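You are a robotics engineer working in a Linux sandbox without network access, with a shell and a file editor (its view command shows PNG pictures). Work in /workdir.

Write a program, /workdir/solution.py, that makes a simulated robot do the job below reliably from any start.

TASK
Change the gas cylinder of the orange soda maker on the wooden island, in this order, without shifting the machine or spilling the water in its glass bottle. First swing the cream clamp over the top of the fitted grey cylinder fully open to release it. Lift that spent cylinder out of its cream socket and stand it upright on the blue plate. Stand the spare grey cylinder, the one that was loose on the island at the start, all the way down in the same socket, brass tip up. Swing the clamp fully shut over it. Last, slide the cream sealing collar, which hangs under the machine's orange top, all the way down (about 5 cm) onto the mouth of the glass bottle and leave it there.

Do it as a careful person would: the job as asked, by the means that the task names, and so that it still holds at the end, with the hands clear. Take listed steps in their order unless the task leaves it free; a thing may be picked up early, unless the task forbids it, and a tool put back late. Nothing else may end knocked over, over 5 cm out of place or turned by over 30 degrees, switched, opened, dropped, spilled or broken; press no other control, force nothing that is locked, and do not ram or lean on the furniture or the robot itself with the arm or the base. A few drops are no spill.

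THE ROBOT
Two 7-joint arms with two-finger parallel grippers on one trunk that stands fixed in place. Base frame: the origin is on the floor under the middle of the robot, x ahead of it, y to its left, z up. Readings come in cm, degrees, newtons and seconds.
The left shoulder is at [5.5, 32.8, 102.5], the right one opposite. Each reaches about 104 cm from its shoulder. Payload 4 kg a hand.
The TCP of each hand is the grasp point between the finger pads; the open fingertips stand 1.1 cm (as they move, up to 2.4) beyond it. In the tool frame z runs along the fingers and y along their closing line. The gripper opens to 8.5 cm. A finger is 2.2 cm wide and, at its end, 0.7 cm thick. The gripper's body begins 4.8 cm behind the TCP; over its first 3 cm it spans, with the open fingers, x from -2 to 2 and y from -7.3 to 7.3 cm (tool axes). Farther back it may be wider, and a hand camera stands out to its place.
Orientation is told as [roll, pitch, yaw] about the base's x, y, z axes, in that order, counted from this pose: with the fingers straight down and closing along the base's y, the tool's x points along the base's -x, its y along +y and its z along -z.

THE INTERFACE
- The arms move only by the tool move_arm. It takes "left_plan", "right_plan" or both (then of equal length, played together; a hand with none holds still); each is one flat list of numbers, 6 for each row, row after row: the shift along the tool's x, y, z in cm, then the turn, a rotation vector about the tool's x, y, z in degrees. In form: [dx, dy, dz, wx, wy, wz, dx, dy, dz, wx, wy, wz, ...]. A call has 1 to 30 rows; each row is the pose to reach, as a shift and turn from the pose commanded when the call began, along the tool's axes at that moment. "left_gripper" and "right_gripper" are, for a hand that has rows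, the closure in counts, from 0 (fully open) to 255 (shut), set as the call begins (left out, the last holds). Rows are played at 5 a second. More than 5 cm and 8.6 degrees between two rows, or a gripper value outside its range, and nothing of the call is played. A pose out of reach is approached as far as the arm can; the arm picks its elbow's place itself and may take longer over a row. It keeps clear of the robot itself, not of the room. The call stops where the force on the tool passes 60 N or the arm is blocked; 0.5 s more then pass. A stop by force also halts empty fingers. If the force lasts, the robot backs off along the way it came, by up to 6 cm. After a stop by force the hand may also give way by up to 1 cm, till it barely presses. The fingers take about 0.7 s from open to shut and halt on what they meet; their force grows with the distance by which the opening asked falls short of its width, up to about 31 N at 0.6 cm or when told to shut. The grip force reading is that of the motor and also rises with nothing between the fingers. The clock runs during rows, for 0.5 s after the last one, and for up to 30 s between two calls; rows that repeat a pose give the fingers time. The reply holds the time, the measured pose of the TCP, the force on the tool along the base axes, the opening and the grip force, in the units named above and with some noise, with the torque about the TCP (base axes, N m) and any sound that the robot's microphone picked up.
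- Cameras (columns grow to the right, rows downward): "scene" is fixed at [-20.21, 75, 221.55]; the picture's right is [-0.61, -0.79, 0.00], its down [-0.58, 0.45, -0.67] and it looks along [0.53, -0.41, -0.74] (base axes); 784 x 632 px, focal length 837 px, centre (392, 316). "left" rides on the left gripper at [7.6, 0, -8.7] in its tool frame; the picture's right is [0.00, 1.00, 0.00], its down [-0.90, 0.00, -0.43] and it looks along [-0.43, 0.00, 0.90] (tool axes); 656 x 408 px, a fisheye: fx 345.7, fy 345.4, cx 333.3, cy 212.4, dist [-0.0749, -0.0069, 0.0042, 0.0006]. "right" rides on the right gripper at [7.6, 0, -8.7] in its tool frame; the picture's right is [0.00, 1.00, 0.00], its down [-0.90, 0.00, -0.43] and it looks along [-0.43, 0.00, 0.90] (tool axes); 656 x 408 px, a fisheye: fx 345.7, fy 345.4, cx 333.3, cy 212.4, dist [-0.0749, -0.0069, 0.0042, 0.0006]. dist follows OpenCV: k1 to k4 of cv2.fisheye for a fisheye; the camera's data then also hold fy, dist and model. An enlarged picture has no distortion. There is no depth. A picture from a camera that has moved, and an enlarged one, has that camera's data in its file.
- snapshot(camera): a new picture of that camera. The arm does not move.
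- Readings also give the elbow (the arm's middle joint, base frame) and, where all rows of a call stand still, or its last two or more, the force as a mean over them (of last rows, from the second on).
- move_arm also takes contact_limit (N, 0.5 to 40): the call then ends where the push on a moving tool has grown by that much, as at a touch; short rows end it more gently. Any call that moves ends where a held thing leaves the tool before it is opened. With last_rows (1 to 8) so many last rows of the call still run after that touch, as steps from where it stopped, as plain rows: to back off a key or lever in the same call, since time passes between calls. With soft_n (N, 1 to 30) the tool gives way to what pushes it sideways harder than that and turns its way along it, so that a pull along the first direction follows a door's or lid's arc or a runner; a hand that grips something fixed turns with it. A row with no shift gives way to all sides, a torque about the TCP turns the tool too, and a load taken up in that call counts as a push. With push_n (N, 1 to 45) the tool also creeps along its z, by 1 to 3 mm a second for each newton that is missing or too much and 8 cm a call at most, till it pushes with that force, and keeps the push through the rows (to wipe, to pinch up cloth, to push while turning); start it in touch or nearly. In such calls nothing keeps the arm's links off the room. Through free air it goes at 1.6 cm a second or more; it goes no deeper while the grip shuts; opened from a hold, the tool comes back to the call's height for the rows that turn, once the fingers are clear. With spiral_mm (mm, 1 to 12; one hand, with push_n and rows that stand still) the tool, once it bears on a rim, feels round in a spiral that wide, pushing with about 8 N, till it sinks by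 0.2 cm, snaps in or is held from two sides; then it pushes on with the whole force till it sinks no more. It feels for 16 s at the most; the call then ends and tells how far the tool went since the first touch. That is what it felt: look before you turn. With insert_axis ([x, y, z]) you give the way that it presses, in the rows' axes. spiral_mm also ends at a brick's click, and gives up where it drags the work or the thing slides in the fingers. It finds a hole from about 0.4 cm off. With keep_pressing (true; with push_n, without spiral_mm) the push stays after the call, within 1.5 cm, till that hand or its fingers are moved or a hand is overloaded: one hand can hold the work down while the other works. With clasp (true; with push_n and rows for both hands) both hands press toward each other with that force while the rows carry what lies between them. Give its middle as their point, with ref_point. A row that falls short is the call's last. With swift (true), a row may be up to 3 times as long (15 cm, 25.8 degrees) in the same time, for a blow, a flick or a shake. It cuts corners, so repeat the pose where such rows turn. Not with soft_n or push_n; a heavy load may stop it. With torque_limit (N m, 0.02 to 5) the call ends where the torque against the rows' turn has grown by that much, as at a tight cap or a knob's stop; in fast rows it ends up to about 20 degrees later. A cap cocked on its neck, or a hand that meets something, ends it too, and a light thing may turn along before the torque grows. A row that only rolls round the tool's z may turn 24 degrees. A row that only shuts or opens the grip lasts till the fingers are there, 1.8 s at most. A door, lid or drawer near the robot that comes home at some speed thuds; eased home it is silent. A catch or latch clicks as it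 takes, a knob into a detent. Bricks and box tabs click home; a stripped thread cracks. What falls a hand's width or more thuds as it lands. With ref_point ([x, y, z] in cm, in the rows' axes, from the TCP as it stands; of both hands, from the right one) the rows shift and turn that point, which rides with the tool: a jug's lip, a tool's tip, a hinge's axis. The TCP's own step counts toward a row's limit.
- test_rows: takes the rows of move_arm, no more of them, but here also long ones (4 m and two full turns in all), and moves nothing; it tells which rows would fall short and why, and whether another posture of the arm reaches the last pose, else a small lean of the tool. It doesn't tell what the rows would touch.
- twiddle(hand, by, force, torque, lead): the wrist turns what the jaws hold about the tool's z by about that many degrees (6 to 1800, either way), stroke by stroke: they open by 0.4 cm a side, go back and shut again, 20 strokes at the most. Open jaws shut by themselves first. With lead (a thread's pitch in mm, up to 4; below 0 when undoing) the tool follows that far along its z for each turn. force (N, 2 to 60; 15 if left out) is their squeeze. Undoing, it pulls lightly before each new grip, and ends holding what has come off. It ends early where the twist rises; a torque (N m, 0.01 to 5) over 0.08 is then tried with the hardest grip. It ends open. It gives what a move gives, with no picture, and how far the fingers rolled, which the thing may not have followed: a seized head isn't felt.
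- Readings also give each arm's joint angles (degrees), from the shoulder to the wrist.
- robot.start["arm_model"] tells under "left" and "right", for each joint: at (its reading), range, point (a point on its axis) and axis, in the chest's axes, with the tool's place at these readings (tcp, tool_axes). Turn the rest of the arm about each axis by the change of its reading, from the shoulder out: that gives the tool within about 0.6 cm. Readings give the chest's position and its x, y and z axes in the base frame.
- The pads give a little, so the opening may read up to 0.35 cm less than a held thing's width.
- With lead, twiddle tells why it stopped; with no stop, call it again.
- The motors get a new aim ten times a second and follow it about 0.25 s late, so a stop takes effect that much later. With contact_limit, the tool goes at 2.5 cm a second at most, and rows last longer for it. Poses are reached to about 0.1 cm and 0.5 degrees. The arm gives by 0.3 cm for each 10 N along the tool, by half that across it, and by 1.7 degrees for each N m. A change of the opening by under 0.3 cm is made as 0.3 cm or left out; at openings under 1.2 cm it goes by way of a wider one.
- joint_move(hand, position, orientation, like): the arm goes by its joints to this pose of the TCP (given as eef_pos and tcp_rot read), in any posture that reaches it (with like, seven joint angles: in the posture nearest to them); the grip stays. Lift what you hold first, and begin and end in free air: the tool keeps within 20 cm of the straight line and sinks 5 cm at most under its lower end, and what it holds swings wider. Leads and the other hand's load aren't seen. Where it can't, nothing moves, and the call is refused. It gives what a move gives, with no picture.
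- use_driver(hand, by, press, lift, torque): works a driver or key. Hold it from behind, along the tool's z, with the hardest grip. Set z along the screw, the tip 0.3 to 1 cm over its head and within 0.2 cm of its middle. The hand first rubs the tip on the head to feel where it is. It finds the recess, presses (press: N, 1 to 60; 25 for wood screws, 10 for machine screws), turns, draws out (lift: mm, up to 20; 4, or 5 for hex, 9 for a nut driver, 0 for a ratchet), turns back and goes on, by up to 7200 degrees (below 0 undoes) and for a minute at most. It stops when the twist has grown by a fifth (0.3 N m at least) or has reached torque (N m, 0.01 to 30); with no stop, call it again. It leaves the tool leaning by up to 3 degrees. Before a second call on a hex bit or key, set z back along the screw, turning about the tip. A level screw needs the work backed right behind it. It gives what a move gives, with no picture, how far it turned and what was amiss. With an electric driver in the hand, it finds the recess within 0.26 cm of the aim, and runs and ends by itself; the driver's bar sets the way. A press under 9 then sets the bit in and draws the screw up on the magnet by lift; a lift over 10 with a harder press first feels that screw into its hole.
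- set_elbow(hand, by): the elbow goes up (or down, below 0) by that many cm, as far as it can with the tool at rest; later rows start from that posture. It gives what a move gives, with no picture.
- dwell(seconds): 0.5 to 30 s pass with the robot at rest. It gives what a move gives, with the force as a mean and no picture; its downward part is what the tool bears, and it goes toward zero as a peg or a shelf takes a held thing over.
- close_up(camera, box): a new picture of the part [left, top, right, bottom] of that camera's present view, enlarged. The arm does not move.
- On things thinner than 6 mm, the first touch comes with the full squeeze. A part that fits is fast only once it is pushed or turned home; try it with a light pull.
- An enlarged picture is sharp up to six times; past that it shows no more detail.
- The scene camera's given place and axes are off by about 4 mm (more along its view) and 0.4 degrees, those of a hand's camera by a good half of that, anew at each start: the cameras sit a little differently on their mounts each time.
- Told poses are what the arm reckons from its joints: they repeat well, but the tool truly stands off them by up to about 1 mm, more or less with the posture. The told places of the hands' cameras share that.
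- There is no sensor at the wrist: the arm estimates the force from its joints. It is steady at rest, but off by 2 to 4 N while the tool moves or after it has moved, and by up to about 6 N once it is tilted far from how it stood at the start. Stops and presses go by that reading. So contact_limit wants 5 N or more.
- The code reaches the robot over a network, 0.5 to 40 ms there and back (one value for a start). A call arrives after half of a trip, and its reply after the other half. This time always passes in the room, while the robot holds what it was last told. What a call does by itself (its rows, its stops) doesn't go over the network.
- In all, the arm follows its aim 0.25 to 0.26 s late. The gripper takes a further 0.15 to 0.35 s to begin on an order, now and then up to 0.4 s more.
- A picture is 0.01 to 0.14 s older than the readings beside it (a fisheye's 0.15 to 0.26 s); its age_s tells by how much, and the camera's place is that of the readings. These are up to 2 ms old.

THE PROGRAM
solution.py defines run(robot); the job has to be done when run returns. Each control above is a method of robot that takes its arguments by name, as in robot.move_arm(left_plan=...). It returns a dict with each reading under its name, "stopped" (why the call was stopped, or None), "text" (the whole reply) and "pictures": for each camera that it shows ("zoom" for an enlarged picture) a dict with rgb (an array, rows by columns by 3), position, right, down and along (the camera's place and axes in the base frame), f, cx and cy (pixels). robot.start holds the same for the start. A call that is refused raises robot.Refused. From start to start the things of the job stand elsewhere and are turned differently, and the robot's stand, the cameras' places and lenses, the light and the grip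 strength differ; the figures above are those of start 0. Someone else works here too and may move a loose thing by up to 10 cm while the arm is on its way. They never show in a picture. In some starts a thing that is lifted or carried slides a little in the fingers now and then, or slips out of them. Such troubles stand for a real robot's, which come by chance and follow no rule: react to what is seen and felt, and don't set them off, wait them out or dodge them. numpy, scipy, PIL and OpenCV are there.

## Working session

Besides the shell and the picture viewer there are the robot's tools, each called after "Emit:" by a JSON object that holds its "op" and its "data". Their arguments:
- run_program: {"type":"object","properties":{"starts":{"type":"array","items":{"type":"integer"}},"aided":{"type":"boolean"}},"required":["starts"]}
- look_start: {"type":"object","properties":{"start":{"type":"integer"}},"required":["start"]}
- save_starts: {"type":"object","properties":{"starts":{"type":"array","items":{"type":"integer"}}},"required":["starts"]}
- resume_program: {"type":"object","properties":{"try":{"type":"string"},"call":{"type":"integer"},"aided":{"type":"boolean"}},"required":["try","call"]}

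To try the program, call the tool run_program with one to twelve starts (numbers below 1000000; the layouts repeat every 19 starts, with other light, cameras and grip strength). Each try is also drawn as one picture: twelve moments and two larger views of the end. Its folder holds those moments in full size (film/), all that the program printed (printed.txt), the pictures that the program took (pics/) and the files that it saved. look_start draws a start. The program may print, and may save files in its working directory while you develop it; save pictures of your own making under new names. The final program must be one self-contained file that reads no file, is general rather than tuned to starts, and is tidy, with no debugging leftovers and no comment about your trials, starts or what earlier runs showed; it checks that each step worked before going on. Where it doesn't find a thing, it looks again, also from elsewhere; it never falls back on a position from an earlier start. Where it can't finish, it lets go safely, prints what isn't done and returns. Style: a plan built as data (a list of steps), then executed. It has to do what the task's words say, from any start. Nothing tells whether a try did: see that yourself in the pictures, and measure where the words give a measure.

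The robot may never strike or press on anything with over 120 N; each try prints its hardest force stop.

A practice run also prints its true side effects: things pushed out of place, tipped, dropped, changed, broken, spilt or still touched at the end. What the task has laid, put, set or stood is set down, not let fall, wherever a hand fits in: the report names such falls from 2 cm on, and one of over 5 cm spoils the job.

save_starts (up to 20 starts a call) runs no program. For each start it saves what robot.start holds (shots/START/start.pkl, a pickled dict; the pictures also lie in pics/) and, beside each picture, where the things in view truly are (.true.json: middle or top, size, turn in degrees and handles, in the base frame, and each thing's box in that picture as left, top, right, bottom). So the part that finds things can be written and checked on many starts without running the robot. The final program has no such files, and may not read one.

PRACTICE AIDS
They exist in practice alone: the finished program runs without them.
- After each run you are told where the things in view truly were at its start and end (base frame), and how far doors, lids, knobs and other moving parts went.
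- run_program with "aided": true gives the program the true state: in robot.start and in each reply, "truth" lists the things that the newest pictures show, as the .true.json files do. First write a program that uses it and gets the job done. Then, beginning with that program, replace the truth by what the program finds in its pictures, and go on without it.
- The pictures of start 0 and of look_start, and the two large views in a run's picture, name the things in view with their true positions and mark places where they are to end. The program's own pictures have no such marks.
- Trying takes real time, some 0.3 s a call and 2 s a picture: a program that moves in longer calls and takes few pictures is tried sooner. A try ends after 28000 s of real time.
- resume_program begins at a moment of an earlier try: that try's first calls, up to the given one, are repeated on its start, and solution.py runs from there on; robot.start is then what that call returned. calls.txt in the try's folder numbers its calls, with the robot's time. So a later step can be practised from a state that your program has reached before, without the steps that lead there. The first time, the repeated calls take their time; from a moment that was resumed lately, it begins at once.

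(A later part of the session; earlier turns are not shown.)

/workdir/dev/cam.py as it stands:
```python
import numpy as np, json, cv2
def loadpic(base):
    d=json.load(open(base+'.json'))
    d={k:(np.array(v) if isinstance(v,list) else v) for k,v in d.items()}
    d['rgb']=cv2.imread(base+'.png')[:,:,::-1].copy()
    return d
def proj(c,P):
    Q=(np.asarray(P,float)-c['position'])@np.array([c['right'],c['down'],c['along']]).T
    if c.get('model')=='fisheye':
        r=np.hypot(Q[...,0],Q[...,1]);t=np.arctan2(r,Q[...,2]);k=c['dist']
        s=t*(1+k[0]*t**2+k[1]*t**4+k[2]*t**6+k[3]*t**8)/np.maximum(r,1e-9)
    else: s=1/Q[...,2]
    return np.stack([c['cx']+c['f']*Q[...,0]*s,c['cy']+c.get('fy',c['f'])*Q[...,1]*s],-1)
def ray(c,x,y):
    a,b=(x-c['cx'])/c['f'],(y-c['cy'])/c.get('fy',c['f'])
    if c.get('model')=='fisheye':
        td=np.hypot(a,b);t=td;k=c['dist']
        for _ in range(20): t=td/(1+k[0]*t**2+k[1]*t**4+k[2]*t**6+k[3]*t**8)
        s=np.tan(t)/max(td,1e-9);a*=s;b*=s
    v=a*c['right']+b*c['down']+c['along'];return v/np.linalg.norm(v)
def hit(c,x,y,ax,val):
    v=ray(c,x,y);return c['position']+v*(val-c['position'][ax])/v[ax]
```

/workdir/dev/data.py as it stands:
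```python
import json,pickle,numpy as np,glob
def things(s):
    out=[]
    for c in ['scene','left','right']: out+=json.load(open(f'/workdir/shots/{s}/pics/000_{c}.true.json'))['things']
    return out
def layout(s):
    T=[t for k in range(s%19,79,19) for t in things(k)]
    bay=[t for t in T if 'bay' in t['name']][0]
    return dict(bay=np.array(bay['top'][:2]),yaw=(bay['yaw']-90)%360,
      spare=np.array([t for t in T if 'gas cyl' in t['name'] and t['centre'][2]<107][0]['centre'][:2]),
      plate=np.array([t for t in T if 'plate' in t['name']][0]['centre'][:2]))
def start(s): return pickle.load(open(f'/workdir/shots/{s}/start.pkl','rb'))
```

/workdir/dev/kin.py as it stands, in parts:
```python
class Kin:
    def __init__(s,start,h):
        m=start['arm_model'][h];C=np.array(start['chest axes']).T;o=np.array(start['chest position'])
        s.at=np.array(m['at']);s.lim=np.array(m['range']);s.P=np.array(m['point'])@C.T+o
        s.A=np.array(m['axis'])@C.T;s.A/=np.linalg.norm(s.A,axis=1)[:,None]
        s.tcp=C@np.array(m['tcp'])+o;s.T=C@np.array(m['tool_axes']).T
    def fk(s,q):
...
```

```bash
mkdir -p /workdir/src; cd /workdir/src; cat > a_head.py <<'E'
"""Change the gas cylinder of the soda maker.

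The things are found by fitting their outlines to the camera pictures. Every motion is
rehearsed on a model of the arm and of the things before it is made, and every step of PLAN
is checked by sight or touch before the next one begins. Lengths are in cm, angles in
degrees, forces in N. Heights of parts are counted from the island's top.
"""
import itertools
import warnings
from dataclasses import dataclass, replace

import cv2
import numpy as np
from scipy import ndimage
from scipy.sparse import csr_matrix
from scipy.sparse.csgraph import dijkstra
from scipy.spatial import ConvexHull
from scipy.spatial.transform import Rotation

UP = np.array([0.0, 0.0, 1.0])
WORKTOP = 91.0              # usual height of a kitchen island; the pictures refine it
WORK_AREA = ((5.0, 115.0), (-95.0, 95.0))

# Gas cylinder: (height, radius) along its outline.
BODY_PROFILE = [(0.0, 2.75), (0.3, 3.0), (23.4, 3.0), (25.0, 2.8), (26.0, 2.42), (26.9, 1.8), (27.5, 1.1)]
TIP_PROFILE = [(27.5, 1.05), (30.0, 1.05)]
CYLINDER_RADIUS = 3.0
GRIP_HEIGHT = 20.0

PLATE_RADIUS, PLATE_RIM, PLATE_FLOOR = 10.5, 2.1, 0.5

# Machine frame: origin under the socket's middle, x toward the bottle, z up.
SOCKET_FLOOR, SOCKET_RIM, SOCKET_RADIUS = 1.8, 4.8, 3.85
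HINGE = np.array([3.8, 0.0, 33.5])
CLAMP_LENGTH, CLAMP_THICKNESS, CLAMP_OPEN = 8.0, 1.6, 100.0
COLLAR_TRAVEL = 5.3
HANDLE_TOP = np.array([19.0, 0.0, 27.1])


class Trouble(Exception):
    """A step cannot be finished."""


class Changed(Exception):
    """Things are not as the running step assumed, so it has to begin anew."""


# ---------------------------------------------------------------- geometry

def unit(vector):
    return vector / np.maximum(np.linalg.norm(vector, axis=-1, keepdims=True), 1e-9)


def wrap(angle):
    return (angle + 180.0) % 360.0 - 180.0


def turn(axis, angle):
    """Rotation matrices about one axis, for an array of angles."""
    x, y, z = axis
    cross = np.array([[0.0, -z, y], [z, 0.0, -x], [-y, x, 0.0]])
    angle = np.radians(angle)[..., None, None]
    return np.eye(3) + np.sin(angle) * cross + (1.0 - np.cos(angle)) * (cross @ cross)


def aim(yaw, pitch=0.0, roll=0.0):
    """Tool axes with the fingers heading along yaw, dipped by pitch, the camera on top."""
    level = np.array([[0.0, 0.0, 1.0], [0.0, -1.0, 0.0], [1.0, 0.0, 0.0]])
    return turn(UP, yaw) @ turn((0, 1, 0), pitch) @ level @ turn(UP, roll)


def heading(yaw):
    return turn(UP, yaw)[..., 0]


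def rotation_between(first, second):
    """Rotation vector in degrees, in the first frame's axes, that leads to the second."""
    return Rotation.from_matrix(first.T @ second).as_rotvec(degrees=True)
E
cat > b_things.py <<'E'


# ---------------------------------------------------------------- models of the things

class Solid:
    """A convex part, known by its corner points."""

    def __init__(self, points):
        hull = ConvexHull(points)
        self.points = points[hull.vertices]
        self.faces = np.unique(hull.equations.round(4), axis=0)

    @classmethod
    def turned(cls, profile, x=0.0, y=0.0, sides=36):
        around = heading(np.arange(sides) * 360.0 / sides)
        return cls(np.vstack([around * radius + [x, y, height] for height, radius in profile]))

    @classmethod
    def block(cls, low, high, rounding):
        ball = unit(np.array([p for p in itertools.product((-1, -0.4, 0, 0.4, 1), repeat=3)
                              if max(np.abs(p)) == 1]))
        corners = itertools.product(*zip(np.add(low, rounding), np.subtract(high, rounding)))
        return cls(np.vstack([corner + rounding * ball for corner in np.array(list(corners))]))

    def outline(self, eye, spacing):
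        """Points along the silhouette seen from eye, and the silhouette's direction there."""
        rays = unit(self.points - eye)
        ahead = unit(rays.mean(axis=0))
        right = unit(np.cross(ahead, [0.01, 0.02, 1.0]))
        flat = rays @ np.array([right, np.cross(ahead, right)]).T / np.maximum(rays @ ahead, 0.05)[:, None]
        loop = self.points[cv2.convexHull(flat.astype(np.float32) * 1000, returnPoints=False)[:, 0]]
        loop = np.vstack([loop, loop[:1]])
        sides = np.diff(loop, axis=0)
        run = np.r_[0.0, np.cumsum(np.linalg.norm(sides, axis=1))]
        at = np.arange(spacing / 2, run[-1], spacing)
        side = np.searchsorted(run, at) - 1
        along = unit(sides[side])
        return loop[side] + along * (at - run[side])[:, None], along

    def hides(self, eye, points):
        """Whether the part lies between eye and each point."""
        height = self.faces[:, :3] @ eye + self.faces[:, 3]
        slope = (points - eye) @ self.faces[:, :3].T
        share = -height / np.where(np.abs(slope) < 1e-9, 1e-9, slope)
        enter = np.where(slope < 0, share, 0.0).max(axis=1)
        leave = np.where(slope >= 0, share, 1.0).min(axis=1)
        return (enter < leave) & (enter < 1.0 - 0.1 / np.linalg.norm(points - eye, axis=1))


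BODY, TIP = Solid.turned(BODY_PROFILE), Solid.turned(TIP_PROFILE, sides=24)
DISH = Solid.turned([(1.8, PLATE_RADIUS), (PLATE_RIM, PLATE_RADIUS)], sides=60)
FRAME = [Solid.block((4.2, -7.0, 29.5), (16.2, 7.0, 33.5), 0.9),
         Solid.block((-4.85, -7.0, 0.0), (18.65, 7.0, SOCKET_FLOOR), 0.6),
         Solid.turned([(SOCKET_FLOOR, SOCKET_RADIUS), (SOCKET_RIM, SOCKET_RADIUS)]),
         Solid.turned([(SOCKET_FLOOR, 0.7), (29.5, 0.7)], 5.3, 6.0, 12),
         Solid.turned([(SOCKET_FLOOR, 0.7), (29.5, 0.7)], 5.3, -6.0, 12),
         Solid.turned([(33.5, 1.75), (34.1, 1.75)], 11.2, 0.0, 24)]
CLAMP = Solid.block((-CLAMP_LENGTH, -2.25, -CLAMP_THICKNESS), (0.2, 2.25, 0.0), 0.4)
COLLAR = [Solid.turned([(25.4, 3.45), (27.2, 3.45)], 12.2),
          Solid(Solid.turned([(15.6, 0.8), (21.0, 0.8)], 26.3, 0.0, 12).points[:, ::-1])]


def prism(centre, bottom, top, radius=0.0, half=(0.0, 0.0), yaw=0.0):
    """An upright obstacle: a rectangle, grown by radius, between two heights."""
    return [centre[0], centre[1], np.cos(np.radians(yaw)), np.sin(np.radians(yaw)), *half, radius, bottom, top]


@dataclass(frozen=True)
class Thing:
    x: float
    y: float
    z: float

    @property
    def place(self):
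        return np.array([self.x, self.y, self.z])

    def at(self, place):
        return replace(self, x=place[0], y=place[1], z=place[2])


@dataclass(frozen=True)
class Cylinder(Thing):
    """Its place is the middle of its foot; it leans toward x and y by the given angles."""
    lean_x: float = 0.0
    lean_y: float = 0.0

    @property
    def axes(self):
        return Rotation.from_rotvec([-self.lean_y, self.lean_x, 0.0], degrees=True).as_matrix()

    @property
    def lean(self):
        return np.hypot(self.lean_x, self.lean_y)

    def parts(self):
        axes = self.axes
        return [(BODY, axes, self.place), (TIP, axes, self.place)]

    def obstacles(self):
        return [prism(self.place, self.z, self.z + 27.0, CYLINDER_RADIUS),
                prism(self.place, self.z, self.z + 30.0, 1.1)]


@dataclass(frozen=True)
class Plate(Thing):
    def parts(self):
        return [(DISH, np.eye(3), self.place)]

    def obstacles(self):
        return [prism(self.place, self.z, self.z + PLATE_RIM, PLATE_RADIUS)]


@dataclass(frozen=True)
class Machine(Thing):
    yaw: float = 0.0
    clamp: float = 0.0
    collar: float = 0.0
    loaded: bool = True

    @property
    def axes(self):
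        return turn(UP, self.yaw)

    def point(self, local):
        return self.place + np.asarray(local) @ self.axes.T

    @property
    def fitted(self):
        return Cylinder(self.x, self.y, self.z + SOCKET_FLOOR)

    def parts(self):
        axes = self.axes
        return ([(solid, axes, self.place) for solid in FRAME]
                + [(CLAMP, axes @ turn((0, 1, 0), self.clamp), self.point(HINGE))]
                + [(solid, axes, self.place - self.collar * UP) for solid in COLLAR]
                + (self.fitted.parts() if self.loaded else []))

    def obstacles(self, without=()):
        def shape(x, y, bottom, top, radius=0.0, half=(0.0, 0.0)):
            return prism(self.point((x, y, 0.0)), self.z + bottom, self.z + top, radius, half, self.yaw)

        swept = CLAMP.points @ turn((0, 1, 0), self.clamp).T + HINGE
        low, high = swept.min(axis=0), swept.max(axis=0)
        shapes = {
            "frame": [shape(6.9, 0, 0, SOCKET_FLOOR, half=(11.75, 7.0)),
                      shape(0, 0, 0, SOCKET_RIM, SOCKET_RADIUS),
                      shape(5.3, 6, 0, 30.0, 0.7), shape(5.3, -6, 0, 30.0, 0.7),
                      shape(10.2, 0, 29.5, 33.5, 0.9, (5.1, 6.1)), shape(11.2, 0, 33.0, 34.5, 2.0),
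                      shape(12.2, 0, 0, 16.0, 4.4), shape(12.2, 0, 0, 30.0, 3.5)],
            "clamp": [shape((low[0] + high[0]) / 2, 0, low[2], high[2], half=((high[0] - low[0]) / 2, 2.25))],
            "handle": [shape(18.0, 0, 25.5 - self.collar, 27.1 - self.collar, half=(3.0, 0.8))],
            "cylinder": self.fitted.obstacles() if self.loaded else []}
        return [item for name, items in shapes.items() if name not in without for item in items]
E
cat > c_vision.py <<'E'


# ---------------------------------------------------------------- pictures

class Picture:
    """One camera picture, with the robot's own shape as spheres that may hide things."""

    def __init__(self, data, spheres=np.zeros((0, 4))):
        self.eye = np.array(data["position"], float)
        self.axes = np.array([data["right"], data["down"], data["along"]], float)
        self.focal = np.array([data["f"], data.get("fy", data["f"])], float)
        self.centre = np.array([data["cx"], data["cy"]], float) - 0.5
        self.lens = data["dist"] if data.get("model") == "fisheye" else None
        self.colour = cv2.GaussianBlur(np.log(data["rgb"].astype(np.float32) + 12.0), (0, 0), 0.8)
        self.size = np.array(self.colour.shape[1::-1])
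        self.spheres = spheres[np.linalg.norm(spheres[:, :3] - self.eye, axis=1) > spheres[:, 3] + 1.0]

    def project(self, points):
        seen = (points - self.eye) @ self.axes.T
        if self.lens is None:
            scale = 1.0 / np.maximum(seen[..., 2], 1e-3)
        else:
            off = np.maximum(np.hypot(seen[..., 0], seen[..., 1]), 1e-9)
            angle = np.minimum(np.arctan2(off, seen[..., 2]), 1.5)
            scale = angle * np.polyval([*self.lens[::-1], 1.0], angle ** 2) / off
        return self.centre + self.focal * seen[..., :2] * scale[..., None]

    def sample(self, pixels):
        """Logarithms of red, green and blue at an array of pixel positions."""
        flat = pixels.reshape(-1, 2).astype(np.float32)
        padded = np.pad(flat, ((0, 1024 - len(flat) % 1024), (0, 0))).reshape(-1, 1024, 2)
        colours = cv2.remap(self.colour, padded, None, cv2.INTER_LINEAR, borderMode=cv2.BORDER_REPLICATE)
        return colours.reshape(-1, 3)[:len(flat)].reshape(*pixels.shape[:-1], 3)

    def shows(self, points, parts=()):
        """Whether each point lies in the picture with neither the robot nor parts before it."""
        pixels = self.project(points)
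        visible = np.all((pixels > 3) & (pixels < self.size - 4), axis=-1)
        if self.lens is not None:
            visible &= np.linalg.norm(pixels - self.centre, axis=-1) < 0.49 * self.size[0]
        offsets = self.spheres[:, :3] - self.eye
        depth = unit(points - self.eye) @ offsets.T
        grazed = (offsets ** 2).sum(axis=1) - depth ** 2 < self.spheres[:, 3] ** 2
        nearer = (depth > 0) & (depth < np.linalg.norm(points - self.eye, axis=-1)[..., None])
        visible &= ~(grazed & nearer).any(axis=-1)
        for solid, axes, origin in parts:
            visible[visible] = ~solid.hides((self.eye - origin) @ axes, (points[visible] - origin) @ axes)
        return visible

    def covered(self, parts):
        """Mask of the pixels that show the robot or the given parts."""
        mask = np.zeros(self.colour.shape[:2], np.uint8)
        loops = [solid.outline((self.eye - origin) @ axes, 0.5)[0] @ axes.T + origin for solid, axes, origin in parts]
        circle = heading(np.arange(0, 360, 20))[:, :2]
        for sphere in self.spheres:
            ray = unit(sphere[:3] - self.eye)
            right = unit(np.cross(ray, [0.01, 0.02, 1.0]))
            if ray @ self.axes[2] > 0.3:
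                loops.append(sphere[:3] + sphere[3] * circle @ np.array([right, np.cross(ray, right)]))
        for loop in loops:
            cv2.fillPoly(mask, [np.clip(self.project(loop), -5000, 5000).astype(np.int32)], 1)
        if self.lens is not None:
            rows, columns = np.indices(mask.shape)
            mask[np.hypot(columns - self.centre[0], rows - self.centre[1]) > 0.49 * self.size[0]] = 1
        return np.pad(mask, 1, constant_values=1).astype(bool)

    def probe(self, points, covered):
        """Colours at the points, and whether each one is in plain view."""
        pixels = self.project(points)
        cell = np.clip(np.rint(pixels) + 1, 0, self.size + 1).astype(int)
        return self.sample(pixels), ~covered[cell[..., 1], cell[..., 0]]


def pinkness(colour):
    """High on the orange machine; near zero on wood, cream, grey and blue."""
    return colour @ np.array([1.0, -1.6, 0.6], np.float32)


def blueness(colour):
    return colour[..., 2] - colour[..., 0]


def contrast(first, second):
    """Difference of two colours, in which a change of hue counts more than one of shade."""
    step = first - second
    shade = step.mean(axis=-1)
    return np.sqrt(shade ** 2 + 2.0 * ((step - shade[..., None]) ** 2).sum(axis=-1))


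# ---------------------------------------------------------------- fitting outlines

class Outline:
    """The visible outline of a thing in one picture, and the edges that lie across it."""

    def __init__(self, picture, thing, others):
        self.picture = picture
        parts = thing.parts()
        spacing = max(0.15, 5.0 * np.linalg.norm(parts[0][2] + 15 * UP - picture.eye) / picture.focal[0])
        self.local, normals = [], []
        for index, (solid, axes, origin) in enumerate(parts):
            points, along = solid.outline((picture.eye - origin) @ axes, spacing)
            keep = picture.shows(points @ axes.T + origin, parts[:index] + parts[index + 1:] + others)
            points, along = points[keep], along[keep]
            self.local.append(points)
            normals.append(unit(picture.project((points + 0.02 * along) @ axes.T + origin)
                                - picture.project(points @ axes.T + origin))[:, ::-1] * [1, -1])
        self.normals = np.vstack(normals)
        self.part = np.repeat(np.arange(len(parts)), [len(points) for points in self.local])
        self.pixels = self.project(thing)

    def project(self, thing):
        return self.picture.project(np.vstack(
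            [points @ axes.T + origin for points, (_, axes, origin) in zip(self.local, thing.parts())]))

    def shift(self, thing):
        """How far each point moves across the outline if the thing lies as given."""
        return ((self.project(thing) - self.pixels) * self.normals).sum(axis=1)

    def edges(self, reach):
        """Edge strength from -reach to reach pixels across the outline."""
        across = np.arange(-reach - 1, reach + 2)[None, :, None, None] * self.normals[:, None, None]
        beside = np.array([-2.0, 0.0, 2.0])[:, None] * (self.normals[:, ::-1] * [1, -1])[:, None, None]
        strip = self.picture.sample(self.pixels[:, None, None] + across + beside)
        line = strip.mean(axis=2)
        oblique = contrast(strip[:, 1:-1, 0], strip[:, 1:-1, 2]) / 2
        return np.maximum(contrast(line[:, 2:], line[:, :-2]) - oblique, 0.0)


@dataclass
class Fit:
    thing: Thing
    support: float      # share of the visible outline that lies on an edge
    points: int         # how many points of the outline lie on an edge


def moved(thing, names, steps):
    return replace(thing, **{name: getattr(thing, name) + step for name, step in zip(names, steps)})


def fit(pictures, thing, doubt, others=()):
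    """Move the thing, within the doubt given for each of its fields, onto the pictures' edges."""
    names, scale = list(doubt), np.array(list(doubt.values()), float)
    others = [part for other in others for part in other.parts()]
    random = np.random.default_rng(0)
    total, spread = np.zeros(len(names)), np.eye(len(names))
    result = Fit(thing, 0.0, 0)
    for stage in range(7):
        outlines = [Outline(picture, thing, others) for picture in pictures]
        slopes = np.vstack([np.column_stack([outline.shift(moved(thing, names, 0.02 * step)) / 0.02
                                             for step in np.diag(scale)]) for outline in outlines])
        if len(slopes) < 15:
            return result
        rows = np.arange(len(slopes))
        searching = stage < 4
        sway = np.sqrt(((slopes @ spread) * slopes).sum(axis=1)) if searching else np.zeros(1)
        reach = int(np.clip(3.0 * np.percentile(sway, 90), 4, 70))
        edges = np.vstack([outline.edges(reach) for outline in outlines])
        if searching:
            blur = max(0.7, 0.15 * np.percentile(sway, 75))
            ridge = (edges >= ndimage.maximum_filter1d(edges, 3, axis=1)) * edges / (edges + 0.2)
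            offsets = np.arange(2 * reach + 1)
            gain = np.zeros_like(ridge)
            for offset in range(-int(2 * blur) - 1, int(2 * blur) + 2):
                gain = np.maximum(gain, ridge[:, np.clip(offsets + offset, 0, 2 * reach)]
                                  * np.exp(-0.5 * (offset / blur) ** 2))
            trials = random.multivariate_normal(np.zeros(len(names)), spread, 2500)
            trials[0] = 0.0
            columns = np.clip(np.rint(trials @ slopes.T).astype(int) + reach, 0, 2 * reach)
            merit = gain[rows, columns].mean(axis=1) - 0.004 * ((total + trials) ** 2).sum(axis=1)
            best = trials[np.argsort(-merit)[:25]]
            step = best[0]
            spread = (best - step).T @ (best - step) / len(best) + 0.04 * spread
        else:
            nearness = np.exp(-0.5 * (np.arange(1 - reach, reach) / 2.5) ** 2)
            ridge = (edges[:, 1:-1] >= edges[:, :-2]) & (edges[:, 1:-1] >= edges[:, 2:])
            peak = (ridge * edges[:, 1:-1] * nearness).argmax(axis=1) + 1
            before, top, after = (edges[rows, peak + k] for k in (-1, 0, 1))
            miss = peak - reach + np.clip((after - before) / np.maximum(2 * (2 * top - before - after), 1e-6), -1, 1)
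            strong = ridge[rows, peak - 1] * top / (top + 0.1)
            step = np.zeros(len(names))
            for _ in range(5):
                weight = strong / (1.0 + (miss - slopes @ step) ** 2) / 2.0
                step = np.linalg.solve(slopes.T @ (weight[:, None] * slopes) + np.eye(len(names)),
                                       slopes.T @ (weight * miss) - total)
            on_edge = (np.abs(miss - slopes @ step) < 1.3) & (strong > 0.45)
        total += step
        thing = moved(thing, names, step * scale)
    return Fit(thing, on_edge.mean(), int(on_edge.sum()))
E
cd ..; cat > dev/build.sh <<'E'
cd /workdir/src; cat [a-z]_*.py > /workdir/solution.py
E
sh dev/build.sh; cat > dev/vt.py <<'E'
import sys,time;sys.path[:0]=['/workdir','/workdir/dev']
from solution import *
import solution as S
from cam import loadpic
from data import layout,start
np.set_printoptions(precision=2,suppress=True,linewidth=150)
def draw(d,things,k=2,spheres=np.zeros((0,4)),box=None):
    p=Picture(d,spheres);im=cv2.resize(d['rgb'],None,fx=k,fy=k,interpolation=cv2.INTER_CUBIC)
    for t in things:
        o=Outline(p,t,[q for u in things if u is not t for q in u.parts()])
        for x,y in (o.pixels+.5)*k-.5: cv2.circle(im,(int(x*16),int(y*16)),16,(0,255,0),-1,cv2.LINE_AA,4)
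    if box: im=im[box[1]*k:box[3]*k,box[0]*k:box[2]*k]
    return im
def save(ims,cols=2,name='a'):
    h=max(i.shape[0] for i in ims);w=max(i.shape[1] for i in ims)
    ims=[np.pad(i,((0,h-i.shape[0]),(0,w-i.shape[1]),(0,0))) for i in ims]
    while len(ims)%cols: ims.append(ims[0]*0)
    cv2.imwrite(f'/workdir/v/{name}.png',np.vstack([np.hstack(ims[i:i+cols]) for i in range(0,len(ims),cols)])[:,:,::-1])
def r(t): return {k:round(float(v),2) for k,v in t.__dict__.items()}
E
cat > dev/t1.py <<'E'
from vt import *
ims=[]
D=dict(x=1,y=1,z=1,yaw=2)
for f,cl,box in [('004_start0/pics/001_zoom',0,(150,20,650,620)),('004_start0/pics/015_zoom',0,(30,90,540,650)),('007_start0/pics/004_left',0,(90,100,400,408)),('007_start0/pics/036_left',100,(150,0,420,408))]:
    d=loadpic('/workdir/runs/'+f);t=time.time()
    F=fit([Picture(d)],Machine(83.2,28.6,91,90,cl),D);print(r(F.thing),F.support,F.points,time.time()-t)
    im=draw(d,[F.thing],2,box=box);ims.append(im)
save(ims[:2]);save(ims[2:],name='b')
E
python3 dev/t1.py
```

```text
{'x': 83.27, 'y': 29.11, 'z': 90.28, 'yaw': 90.27, 'clamp': 0.0, 'collar': 0.0, 'loaded': 1.0} 0.6505494505494506 592 0.3540914058685303
{'x': 83.49, 'y': 28.62, 'z': 90.84, 'yaw': 89.91, 'clamp': 0.0, 'collar': 0.0, 'loaded': 1.0} 0.5025773195876289 390 0.27857470512390137
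{'x': 82.84, 'y': 28.96, 'z': 90.94, 'yaw': 90.12, 'clamp': 0.0, 'collar': 0.0, 'loaded': 1.0} 0.6403846153846153 333 0.1702558994293213
{'x': 83.12, 'y': 28.58, 'z': 90.9, 'yaw': 90.53, 'clamp': 100.0, 'collar': 0.0, 'loaded': 1.0} 0.5513748191027497 381 0.2313852310180664
```

View /workdir/v/a.png

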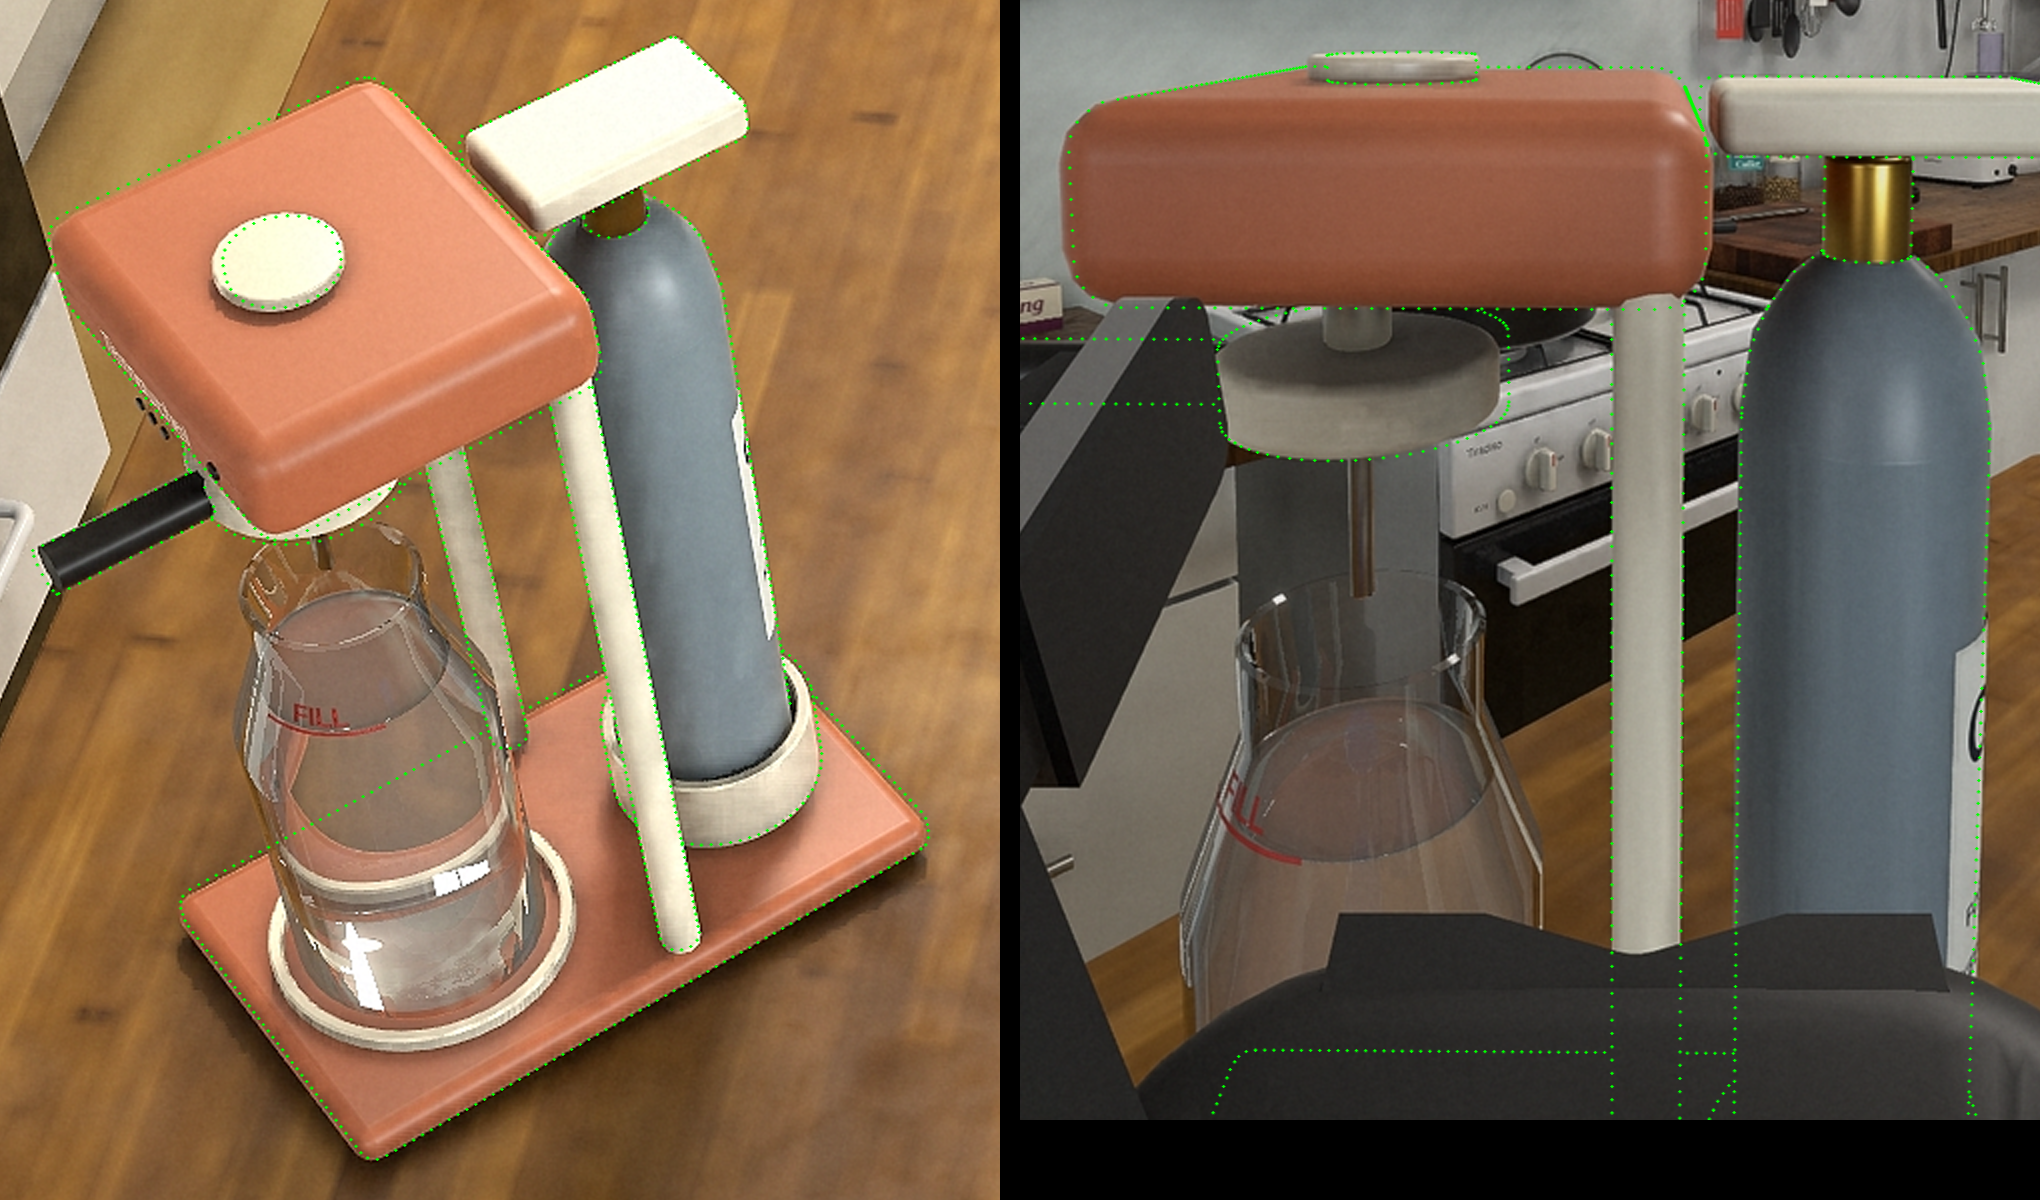

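```bash
cd /workdir/src; cat > d_arm.py <<'E'


# ---------------------------------------------------------------- model of an arm

OPEN_GAP = 8.5
FINGERS = slice(0, 4)       # the spheres of hand_spheres() that stand for the finger pads


def hand_spheres(gap):
    """The gripper with its camera as spheres (x, y, z, radius) in the tool frame."""
    shut = 1.0 - min(gap / OPEN_GAP, 1.0)
    tip = 1.1 + 1.3 * np.sin(shut * np.pi / 2)
    paired = [(0.0, gap / 2 + 0.55, tip - 0.9, 1.15), (0.0, gap / 2 + 0.65, tip - 2.6, 1.2),
              (0.0, gap / 2 + 1.6, tip - 4.8, 1.6), (0.0, 6.2 - 2.6 * shut, -6.3 + 1.9 * shut, 1.4),
              (0.0, 6.0 - 0.9 * shut, -8.8 + 2.5 * shut, 1.3), (0.0, 3.2 - 2.2 * shut, -5.8 + 1.2 * shut, 1.9),
              (0.0, 1.8, -7.4, 2.6), (5.5, 2.5, -15.2, 2.4)]
    single = [(0.0, 0.0, z, 4.0) for z in (-12.0, -15.0, -18.0)] + [(0.0, 0.0, z, 4.5) for z in (-22.0, -26.0)]
    single += [(0.0, 0.0, -31.0, 5.8), (-4.0, 0.0, -10.1, 2.4), (8.1, 0.0, -9.9, 2.2)]
    return np.array([(x, side * y, z, radius) for x, y, z, radius in paired for side in (1, -1)] + single)


class ArmModel:
    """Kinematics of one arm. All methods work on whole arrays of postures."""

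    def __init__(self, start, side):
        given = start["arm_model"][side]
        chest, origin = np.array(start["chest axes"]).T, np.array(start["chest position"])
        self.zero = np.array(given["at"])
        self.low, self.high = np.array(given["range"]).T
        self.points = np.array(given["point"]) @ chest.T + origin
        self.directions = unit(np.array(given["axis"]) @ chest.T)
        self.tcp = chest @ given["tcp"] + origin
        self.tool = Rotation.from_matrix(chest @ np.array(given["tool_axes"]).T).as_matrix()
        _, self.upright_tool, points, directions = self.forward(np.zeros(7))
        self.senses = np.sign(directions[:, 1] + directions[:, 2])
        self.shoulder = np.r_[points[0, :2], points[1, 2]]
        self.upper, self.lower = points[3, 2] - points[1, 2], points[5, 2] - points[3, 2]
        self.hand = self.forward(np.zeros(7))[0][2] - points[5, 2]

    def forward(self, joints):
        """TCP, tool axes, and a point and the direction of every joint."""
        axes, shift = np.eye(3), np.zeros((*joints.shape[:-1], 3))
        points, directions = [], []
        for index, (point, direction) in enumerate(zip(self.points, self.directions)):
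            points.append(axes @ point + shift)
            directions.append(axes @ direction + 0.0 * shift)
            axes = axes @ turn(direction, joints[..., index] - self.zero[index])
            shift = points[-1] - axes @ point
        return axes @ self.tcp + shift, axes @ self.tool, np.stack(points, -2), np.stack(directions, -2)

    def posture(self, position, axes, swivel=0.0, wrist=-1.0):
        """Elbow-up joint angles for tool poses, with the upper arm rolled by swivel; NaN out of reach."""
        reach = position - self.hand * axes[..., 2] - self.shoulder
        with np.errstate(invalid="ignore"):
            bend = np.arccos(((reach ** 2).sum(-1) - self.upper ** 2 - self.lower ** 2) / (2 * self.upper * self.lower))
            ahead = self.lower * np.sin(bend) * np.cos(np.radians(swivel))
            aside = self.lower * np.sin(bend) * np.sin(np.radians(swivel))
            along = self.upper + self.lower * np.cos(bend)
            lean = np.arccos(reach[..., 2] / np.hypot(ahead, along)) - np.arctan2(ahead, along)
            swing = (np.arctan2(reach[..., 1], reach[..., 0])
                     - np.arctan2(aside, ahead * np.cos(lean) + along * np.sin(lean)))
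        swing, lean, bend = np.degrees([swing, lean, bend])
        forearm = turn(UP, swing) @ turn((0, 1, 0), lean) @ turn(UP, swivel + 0 * bend) @ turn((0, 1, 0), bend)
        rest = np.swapaxes(forearm, -1, -2) @ axes @ self.upright_tool.T
        wrist_joints = np.degrees([np.arctan2(wrist * rest[..., 1, 2], wrist * rest[..., 0, 2]),
                                   wrist * np.arccos(np.clip(rest[..., 2, 2], -1, 1)),
                                   np.arctan2(wrist * rest[..., 2, 1], -wrist * rest[..., 2, 0])])
        return np.stack([wrap(swing), lean, swivel + 0 * bend, bend, *wrist_joints], -1) * self.senses

    def reach(self, joints, position, axes, rounds=3):
        """Go to tool poses with the least joint motion, as the arm does; also tells the error left."""
        for remaining in range(rounds, -1, -1):
            tcp, tool, points, directions = self.forward(joints)
            twist = 0.5 * np.cross(tool, axes, axisa=-2, axisb=-2).sum(axis=-2)
            error = np.concatenate([position - tcp, 30.0 * twist], axis=-1)
            if not remaining:
                return joints, np.linalg.norm(error, axis=-1)
            effect = np.concatenate([np.cross(directions, tcp[..., None, :] - points), 30.0 * directions], axis=-1)
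            step = effect @ np.linalg.solve(np.swapaxes(effect, -1, -2) @ effect + 0.5 * np.eye(6), error[..., None])
            joints = joints + np.clip(np.degrees(step[..., 0]), -25.0, 25.0)

    def follow(self, joints, positions, axes):
        """Joint angles along a path of poses (first axis), and the worst error on the way."""
        track, worst = [], 0.0
        for position, tool in zip(positions, axes):
            joints, error = self.reach(joints, position, tool)
            track.append(joints)
            worst = np.maximum(worst, error)
        return np.array(track), worst

    def slack(self, joints):
        """Distance of each posture from the nearest joint limit."""
        return np.minimum(joints - self.low, self.high - joints).min(axis=-1)

    def spheres(self, joints, gap):
        """The hand, then the forearm and the upper arm, as spheres in the base frame."""
        tcp, tool, points, _ = self.forward(joints)
        hand = hand_spheres(gap)
        links = [(3, 5, share, 4.9) for share in (0.8, 0.62, 0.44, 0.26)] + [(3, 3, 0.0, 7.0)]
        links += [(1, 3, share, 5.4) for share in (0.8, 0.6, 0.4, 0.2)] + [(1, 1, 0.0, 6.5)]
        first, second, share, radius = map(np.array, zip(*links))
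        centres = np.concatenate([tcp[..., None, :] + hand[:, :3] @ np.swapaxes(tool, -1, -2),
                                  points[..., first, :] + share[:, None] * (points[..., second, :] - points[..., first, :])],
                                 axis=-2)
        radii = np.broadcast_to(np.r_[hand[:, 3], radius], centres.shape[:-1])
        return np.concatenate([centres, radii[..., None]], axis=-1)


def distances(spheres, obstacles):
    """Gap between every sphere and the nearest of the prisms."""
    x, y, z, size = np.moveaxis(spheres.astype(np.float32), -1, 0)
    nearest = np.full(x.shape, 99.0, np.float32)
    for middle_x, middle_y, cos, sin, half_x, half_y, radius, bottom, top in np.array(obstacles, np.float32):
        along = np.abs((x - middle_x) * cos + (y - middle_y) * sin) - half_x
        across = np.abs((y - middle_y) * cos - (x - middle_x) * sin) - half_y
        beside = np.maximum(np.hypot(np.maximum(along, 0), np.maximum(across, 0)) - radius, 0)
        nearest = np.minimum(nearest, np.hypot(beside, np.maximum(np.maximum(bottom - z, z - top), 0)))
    return nearest - size


def sphere_gaps(first, second):
    """Gap between every sphere of first and the nearest one of second."""
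    apart = np.linalg.norm(first[..., :, None, :3] - second[..., None, :, :3], axis=-1)
    return (apart - second[..., None, :, 3]).min(axis=-1) - first[..., 3]


class Space:
    """What one arm has to keep clear of: the things, the island, the robot and the room."""

    def __init__(self, model, obstacles, other_arm, table):
        self.model, self.other_arm = model, other_arm[[12, 13, 16, 18, *range(20, len(other_arm))]]
        x, y, _ = model.shoulder
        self.obstacles = list(obstacles)
        self.fixed = [prism((0, 0), 0.0, table + 1.0, 400.0),
                      prism((0, 0), 0.0, 185.0, 5.0), prism((0, 0), 150.0, 185.0, 13.0),
                      prism((x, -y), 0.0, 108.0, 6.0),
                      prism((-120, 0), 0.0, 250.0, half=(100.0, 300.0)),
                      prism((0, 200), 0.0, 250.0, half=(300.0, 100.0)),
                      prism((0, -200), 0.0, 250.0, half=(300.0, 100.0))]

    def clearance(self, joints, gap, touchable=()):
        """Least room around the arm in each posture; the finger pads may meet what is touchable.

        The links' places are less sure than the hand's, so their room is counted short.
        """
        spheres = self.model.spheres(joints, gap)
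        room = distances(spheres, self.obstacles)
        if len(touchable):
            room[..., FINGERS.stop:] = np.minimum(room[..., FINGERS.stop:],
                                                  distances(spheres[..., FINGERS.stop:, :], touchable) + 0.4)
        room[..., -13:] -= 1.5
        coarse = spheres[..., [0, 1, 8, 9, 16, 18, *range(20, 33)], :]
        robot = np.minimum(distances(coarse, self.fixed), sphere_gaps(coarse, self.other_arm) - 2.0)
        own = sphere_gaps(coarse[..., :10, :], spheres[..., -4:, :])
        return np.minimum(room.min(axis=-1), np.minimum(robot.min(axis=-1), own.min(axis=-1)) - 1.0)
E
cat > ../dev/t2.py <<'E'
from vt import *
st=start(0)
for side in ['left','right']:
    m=ArmModel(st,side);print(m.senses,m.shoulder,m.upper,m.lower,m.hand)
    P=np.array([[75,20.,115],[60,0,112],[200,0,0]]);A=aim(np.array([20.,-30,0]),np.array([0,10.,0]),np.array([0,90.,0]))
    for sw in (0,30):
      for w in (-1,1):
        q=m.posture(P,A,sw,w);q2,e=m.reach(np.nan_to_num(q),P,A);print(q[0],m.forward(q)[0][0],np.abs(m.forward(q)[1]-A)[:2].max(),e)
print(m.spheres(m.zero,8.5).shape,len(hand_spheres(8.5)))
d=st['pictures']['scene'];sp=np.vstack([ArmModel(st,s).spheres(np.array(st[s+'_joint angles']),8.5) for s in('left','right')])
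ims=[]
for c in ['scene','left']:
    p=Picture(st['pictures'][c],sp);m=p.covered([])[1:-1,1:-1];im=st['pictures'][c]['rgb'].copy();im[m]=im[m]//2+[0,100,0];ims.append(im)
save(ims)
E
cd ..; sh dev/build.sh; python3 dev/t2.py
```

```text
[-1.  1.  1.  1.  1.  1.  1.] [  5.98  33.02 102.48] 42.07799488985712 31.435012780012585 30.950037003539137
[ 30.59  34.76   0.    99.79 -60.04 -63.1   38.13] [ 74.96  19.88 115.02] 9.656674577649463e-05 [  0.     0.   224.36]
[  30.59   34.76    0.     99.79  119.96   63.1  -141.87] [ 74.95  19.94 114.99] 0.0003276891478322108 [  0.     0.   224.36]
[ 50.09  37.88  30.    99.79 -64.42 -48.92  29.17] [ 75.39  19.63 114.62] 0.00011655045988240298 [  0.     0.   224.36]
[  50.09   37.88   30.     99.79  115.58   48.92 -150.83] [ 75.38  19.69 114.6 ] 0.00032282098809274795 [  0.     0.   224.36]
[ 1.  1. -1.  1. -1.  1. -1.] [  5.98 -32.98 102.48] 42.0722200287362 31.434262204283414 30.950002278228794
[ 46.71  47.63  -0.    72.6  -44.98 -39.49  37.63] [ 74.93  20.09 115.02] 0.0003474143610854165 [  0.     0.   220.59]
[  46.71   47.63   -0.     72.6   135.02   39.49 -142.37] [ 74.95  20.02 114.98] 0.0003057914434762573 [  0.     0.   220.59]
[ 31.79  50.68 -30.    72.6  -39.42 -50.09  54.09] [ 74.7   19.74 115.52] 0.0003336405639264453 [  0.     0.   220.59]
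[  31.79   50.68  -30.     72.6   140.58   50.09 -125.91] [ 74.72  19.69 115.46] 0.00029857725187845685 [  0.     0.   220.59]
(34, 4) 24
```

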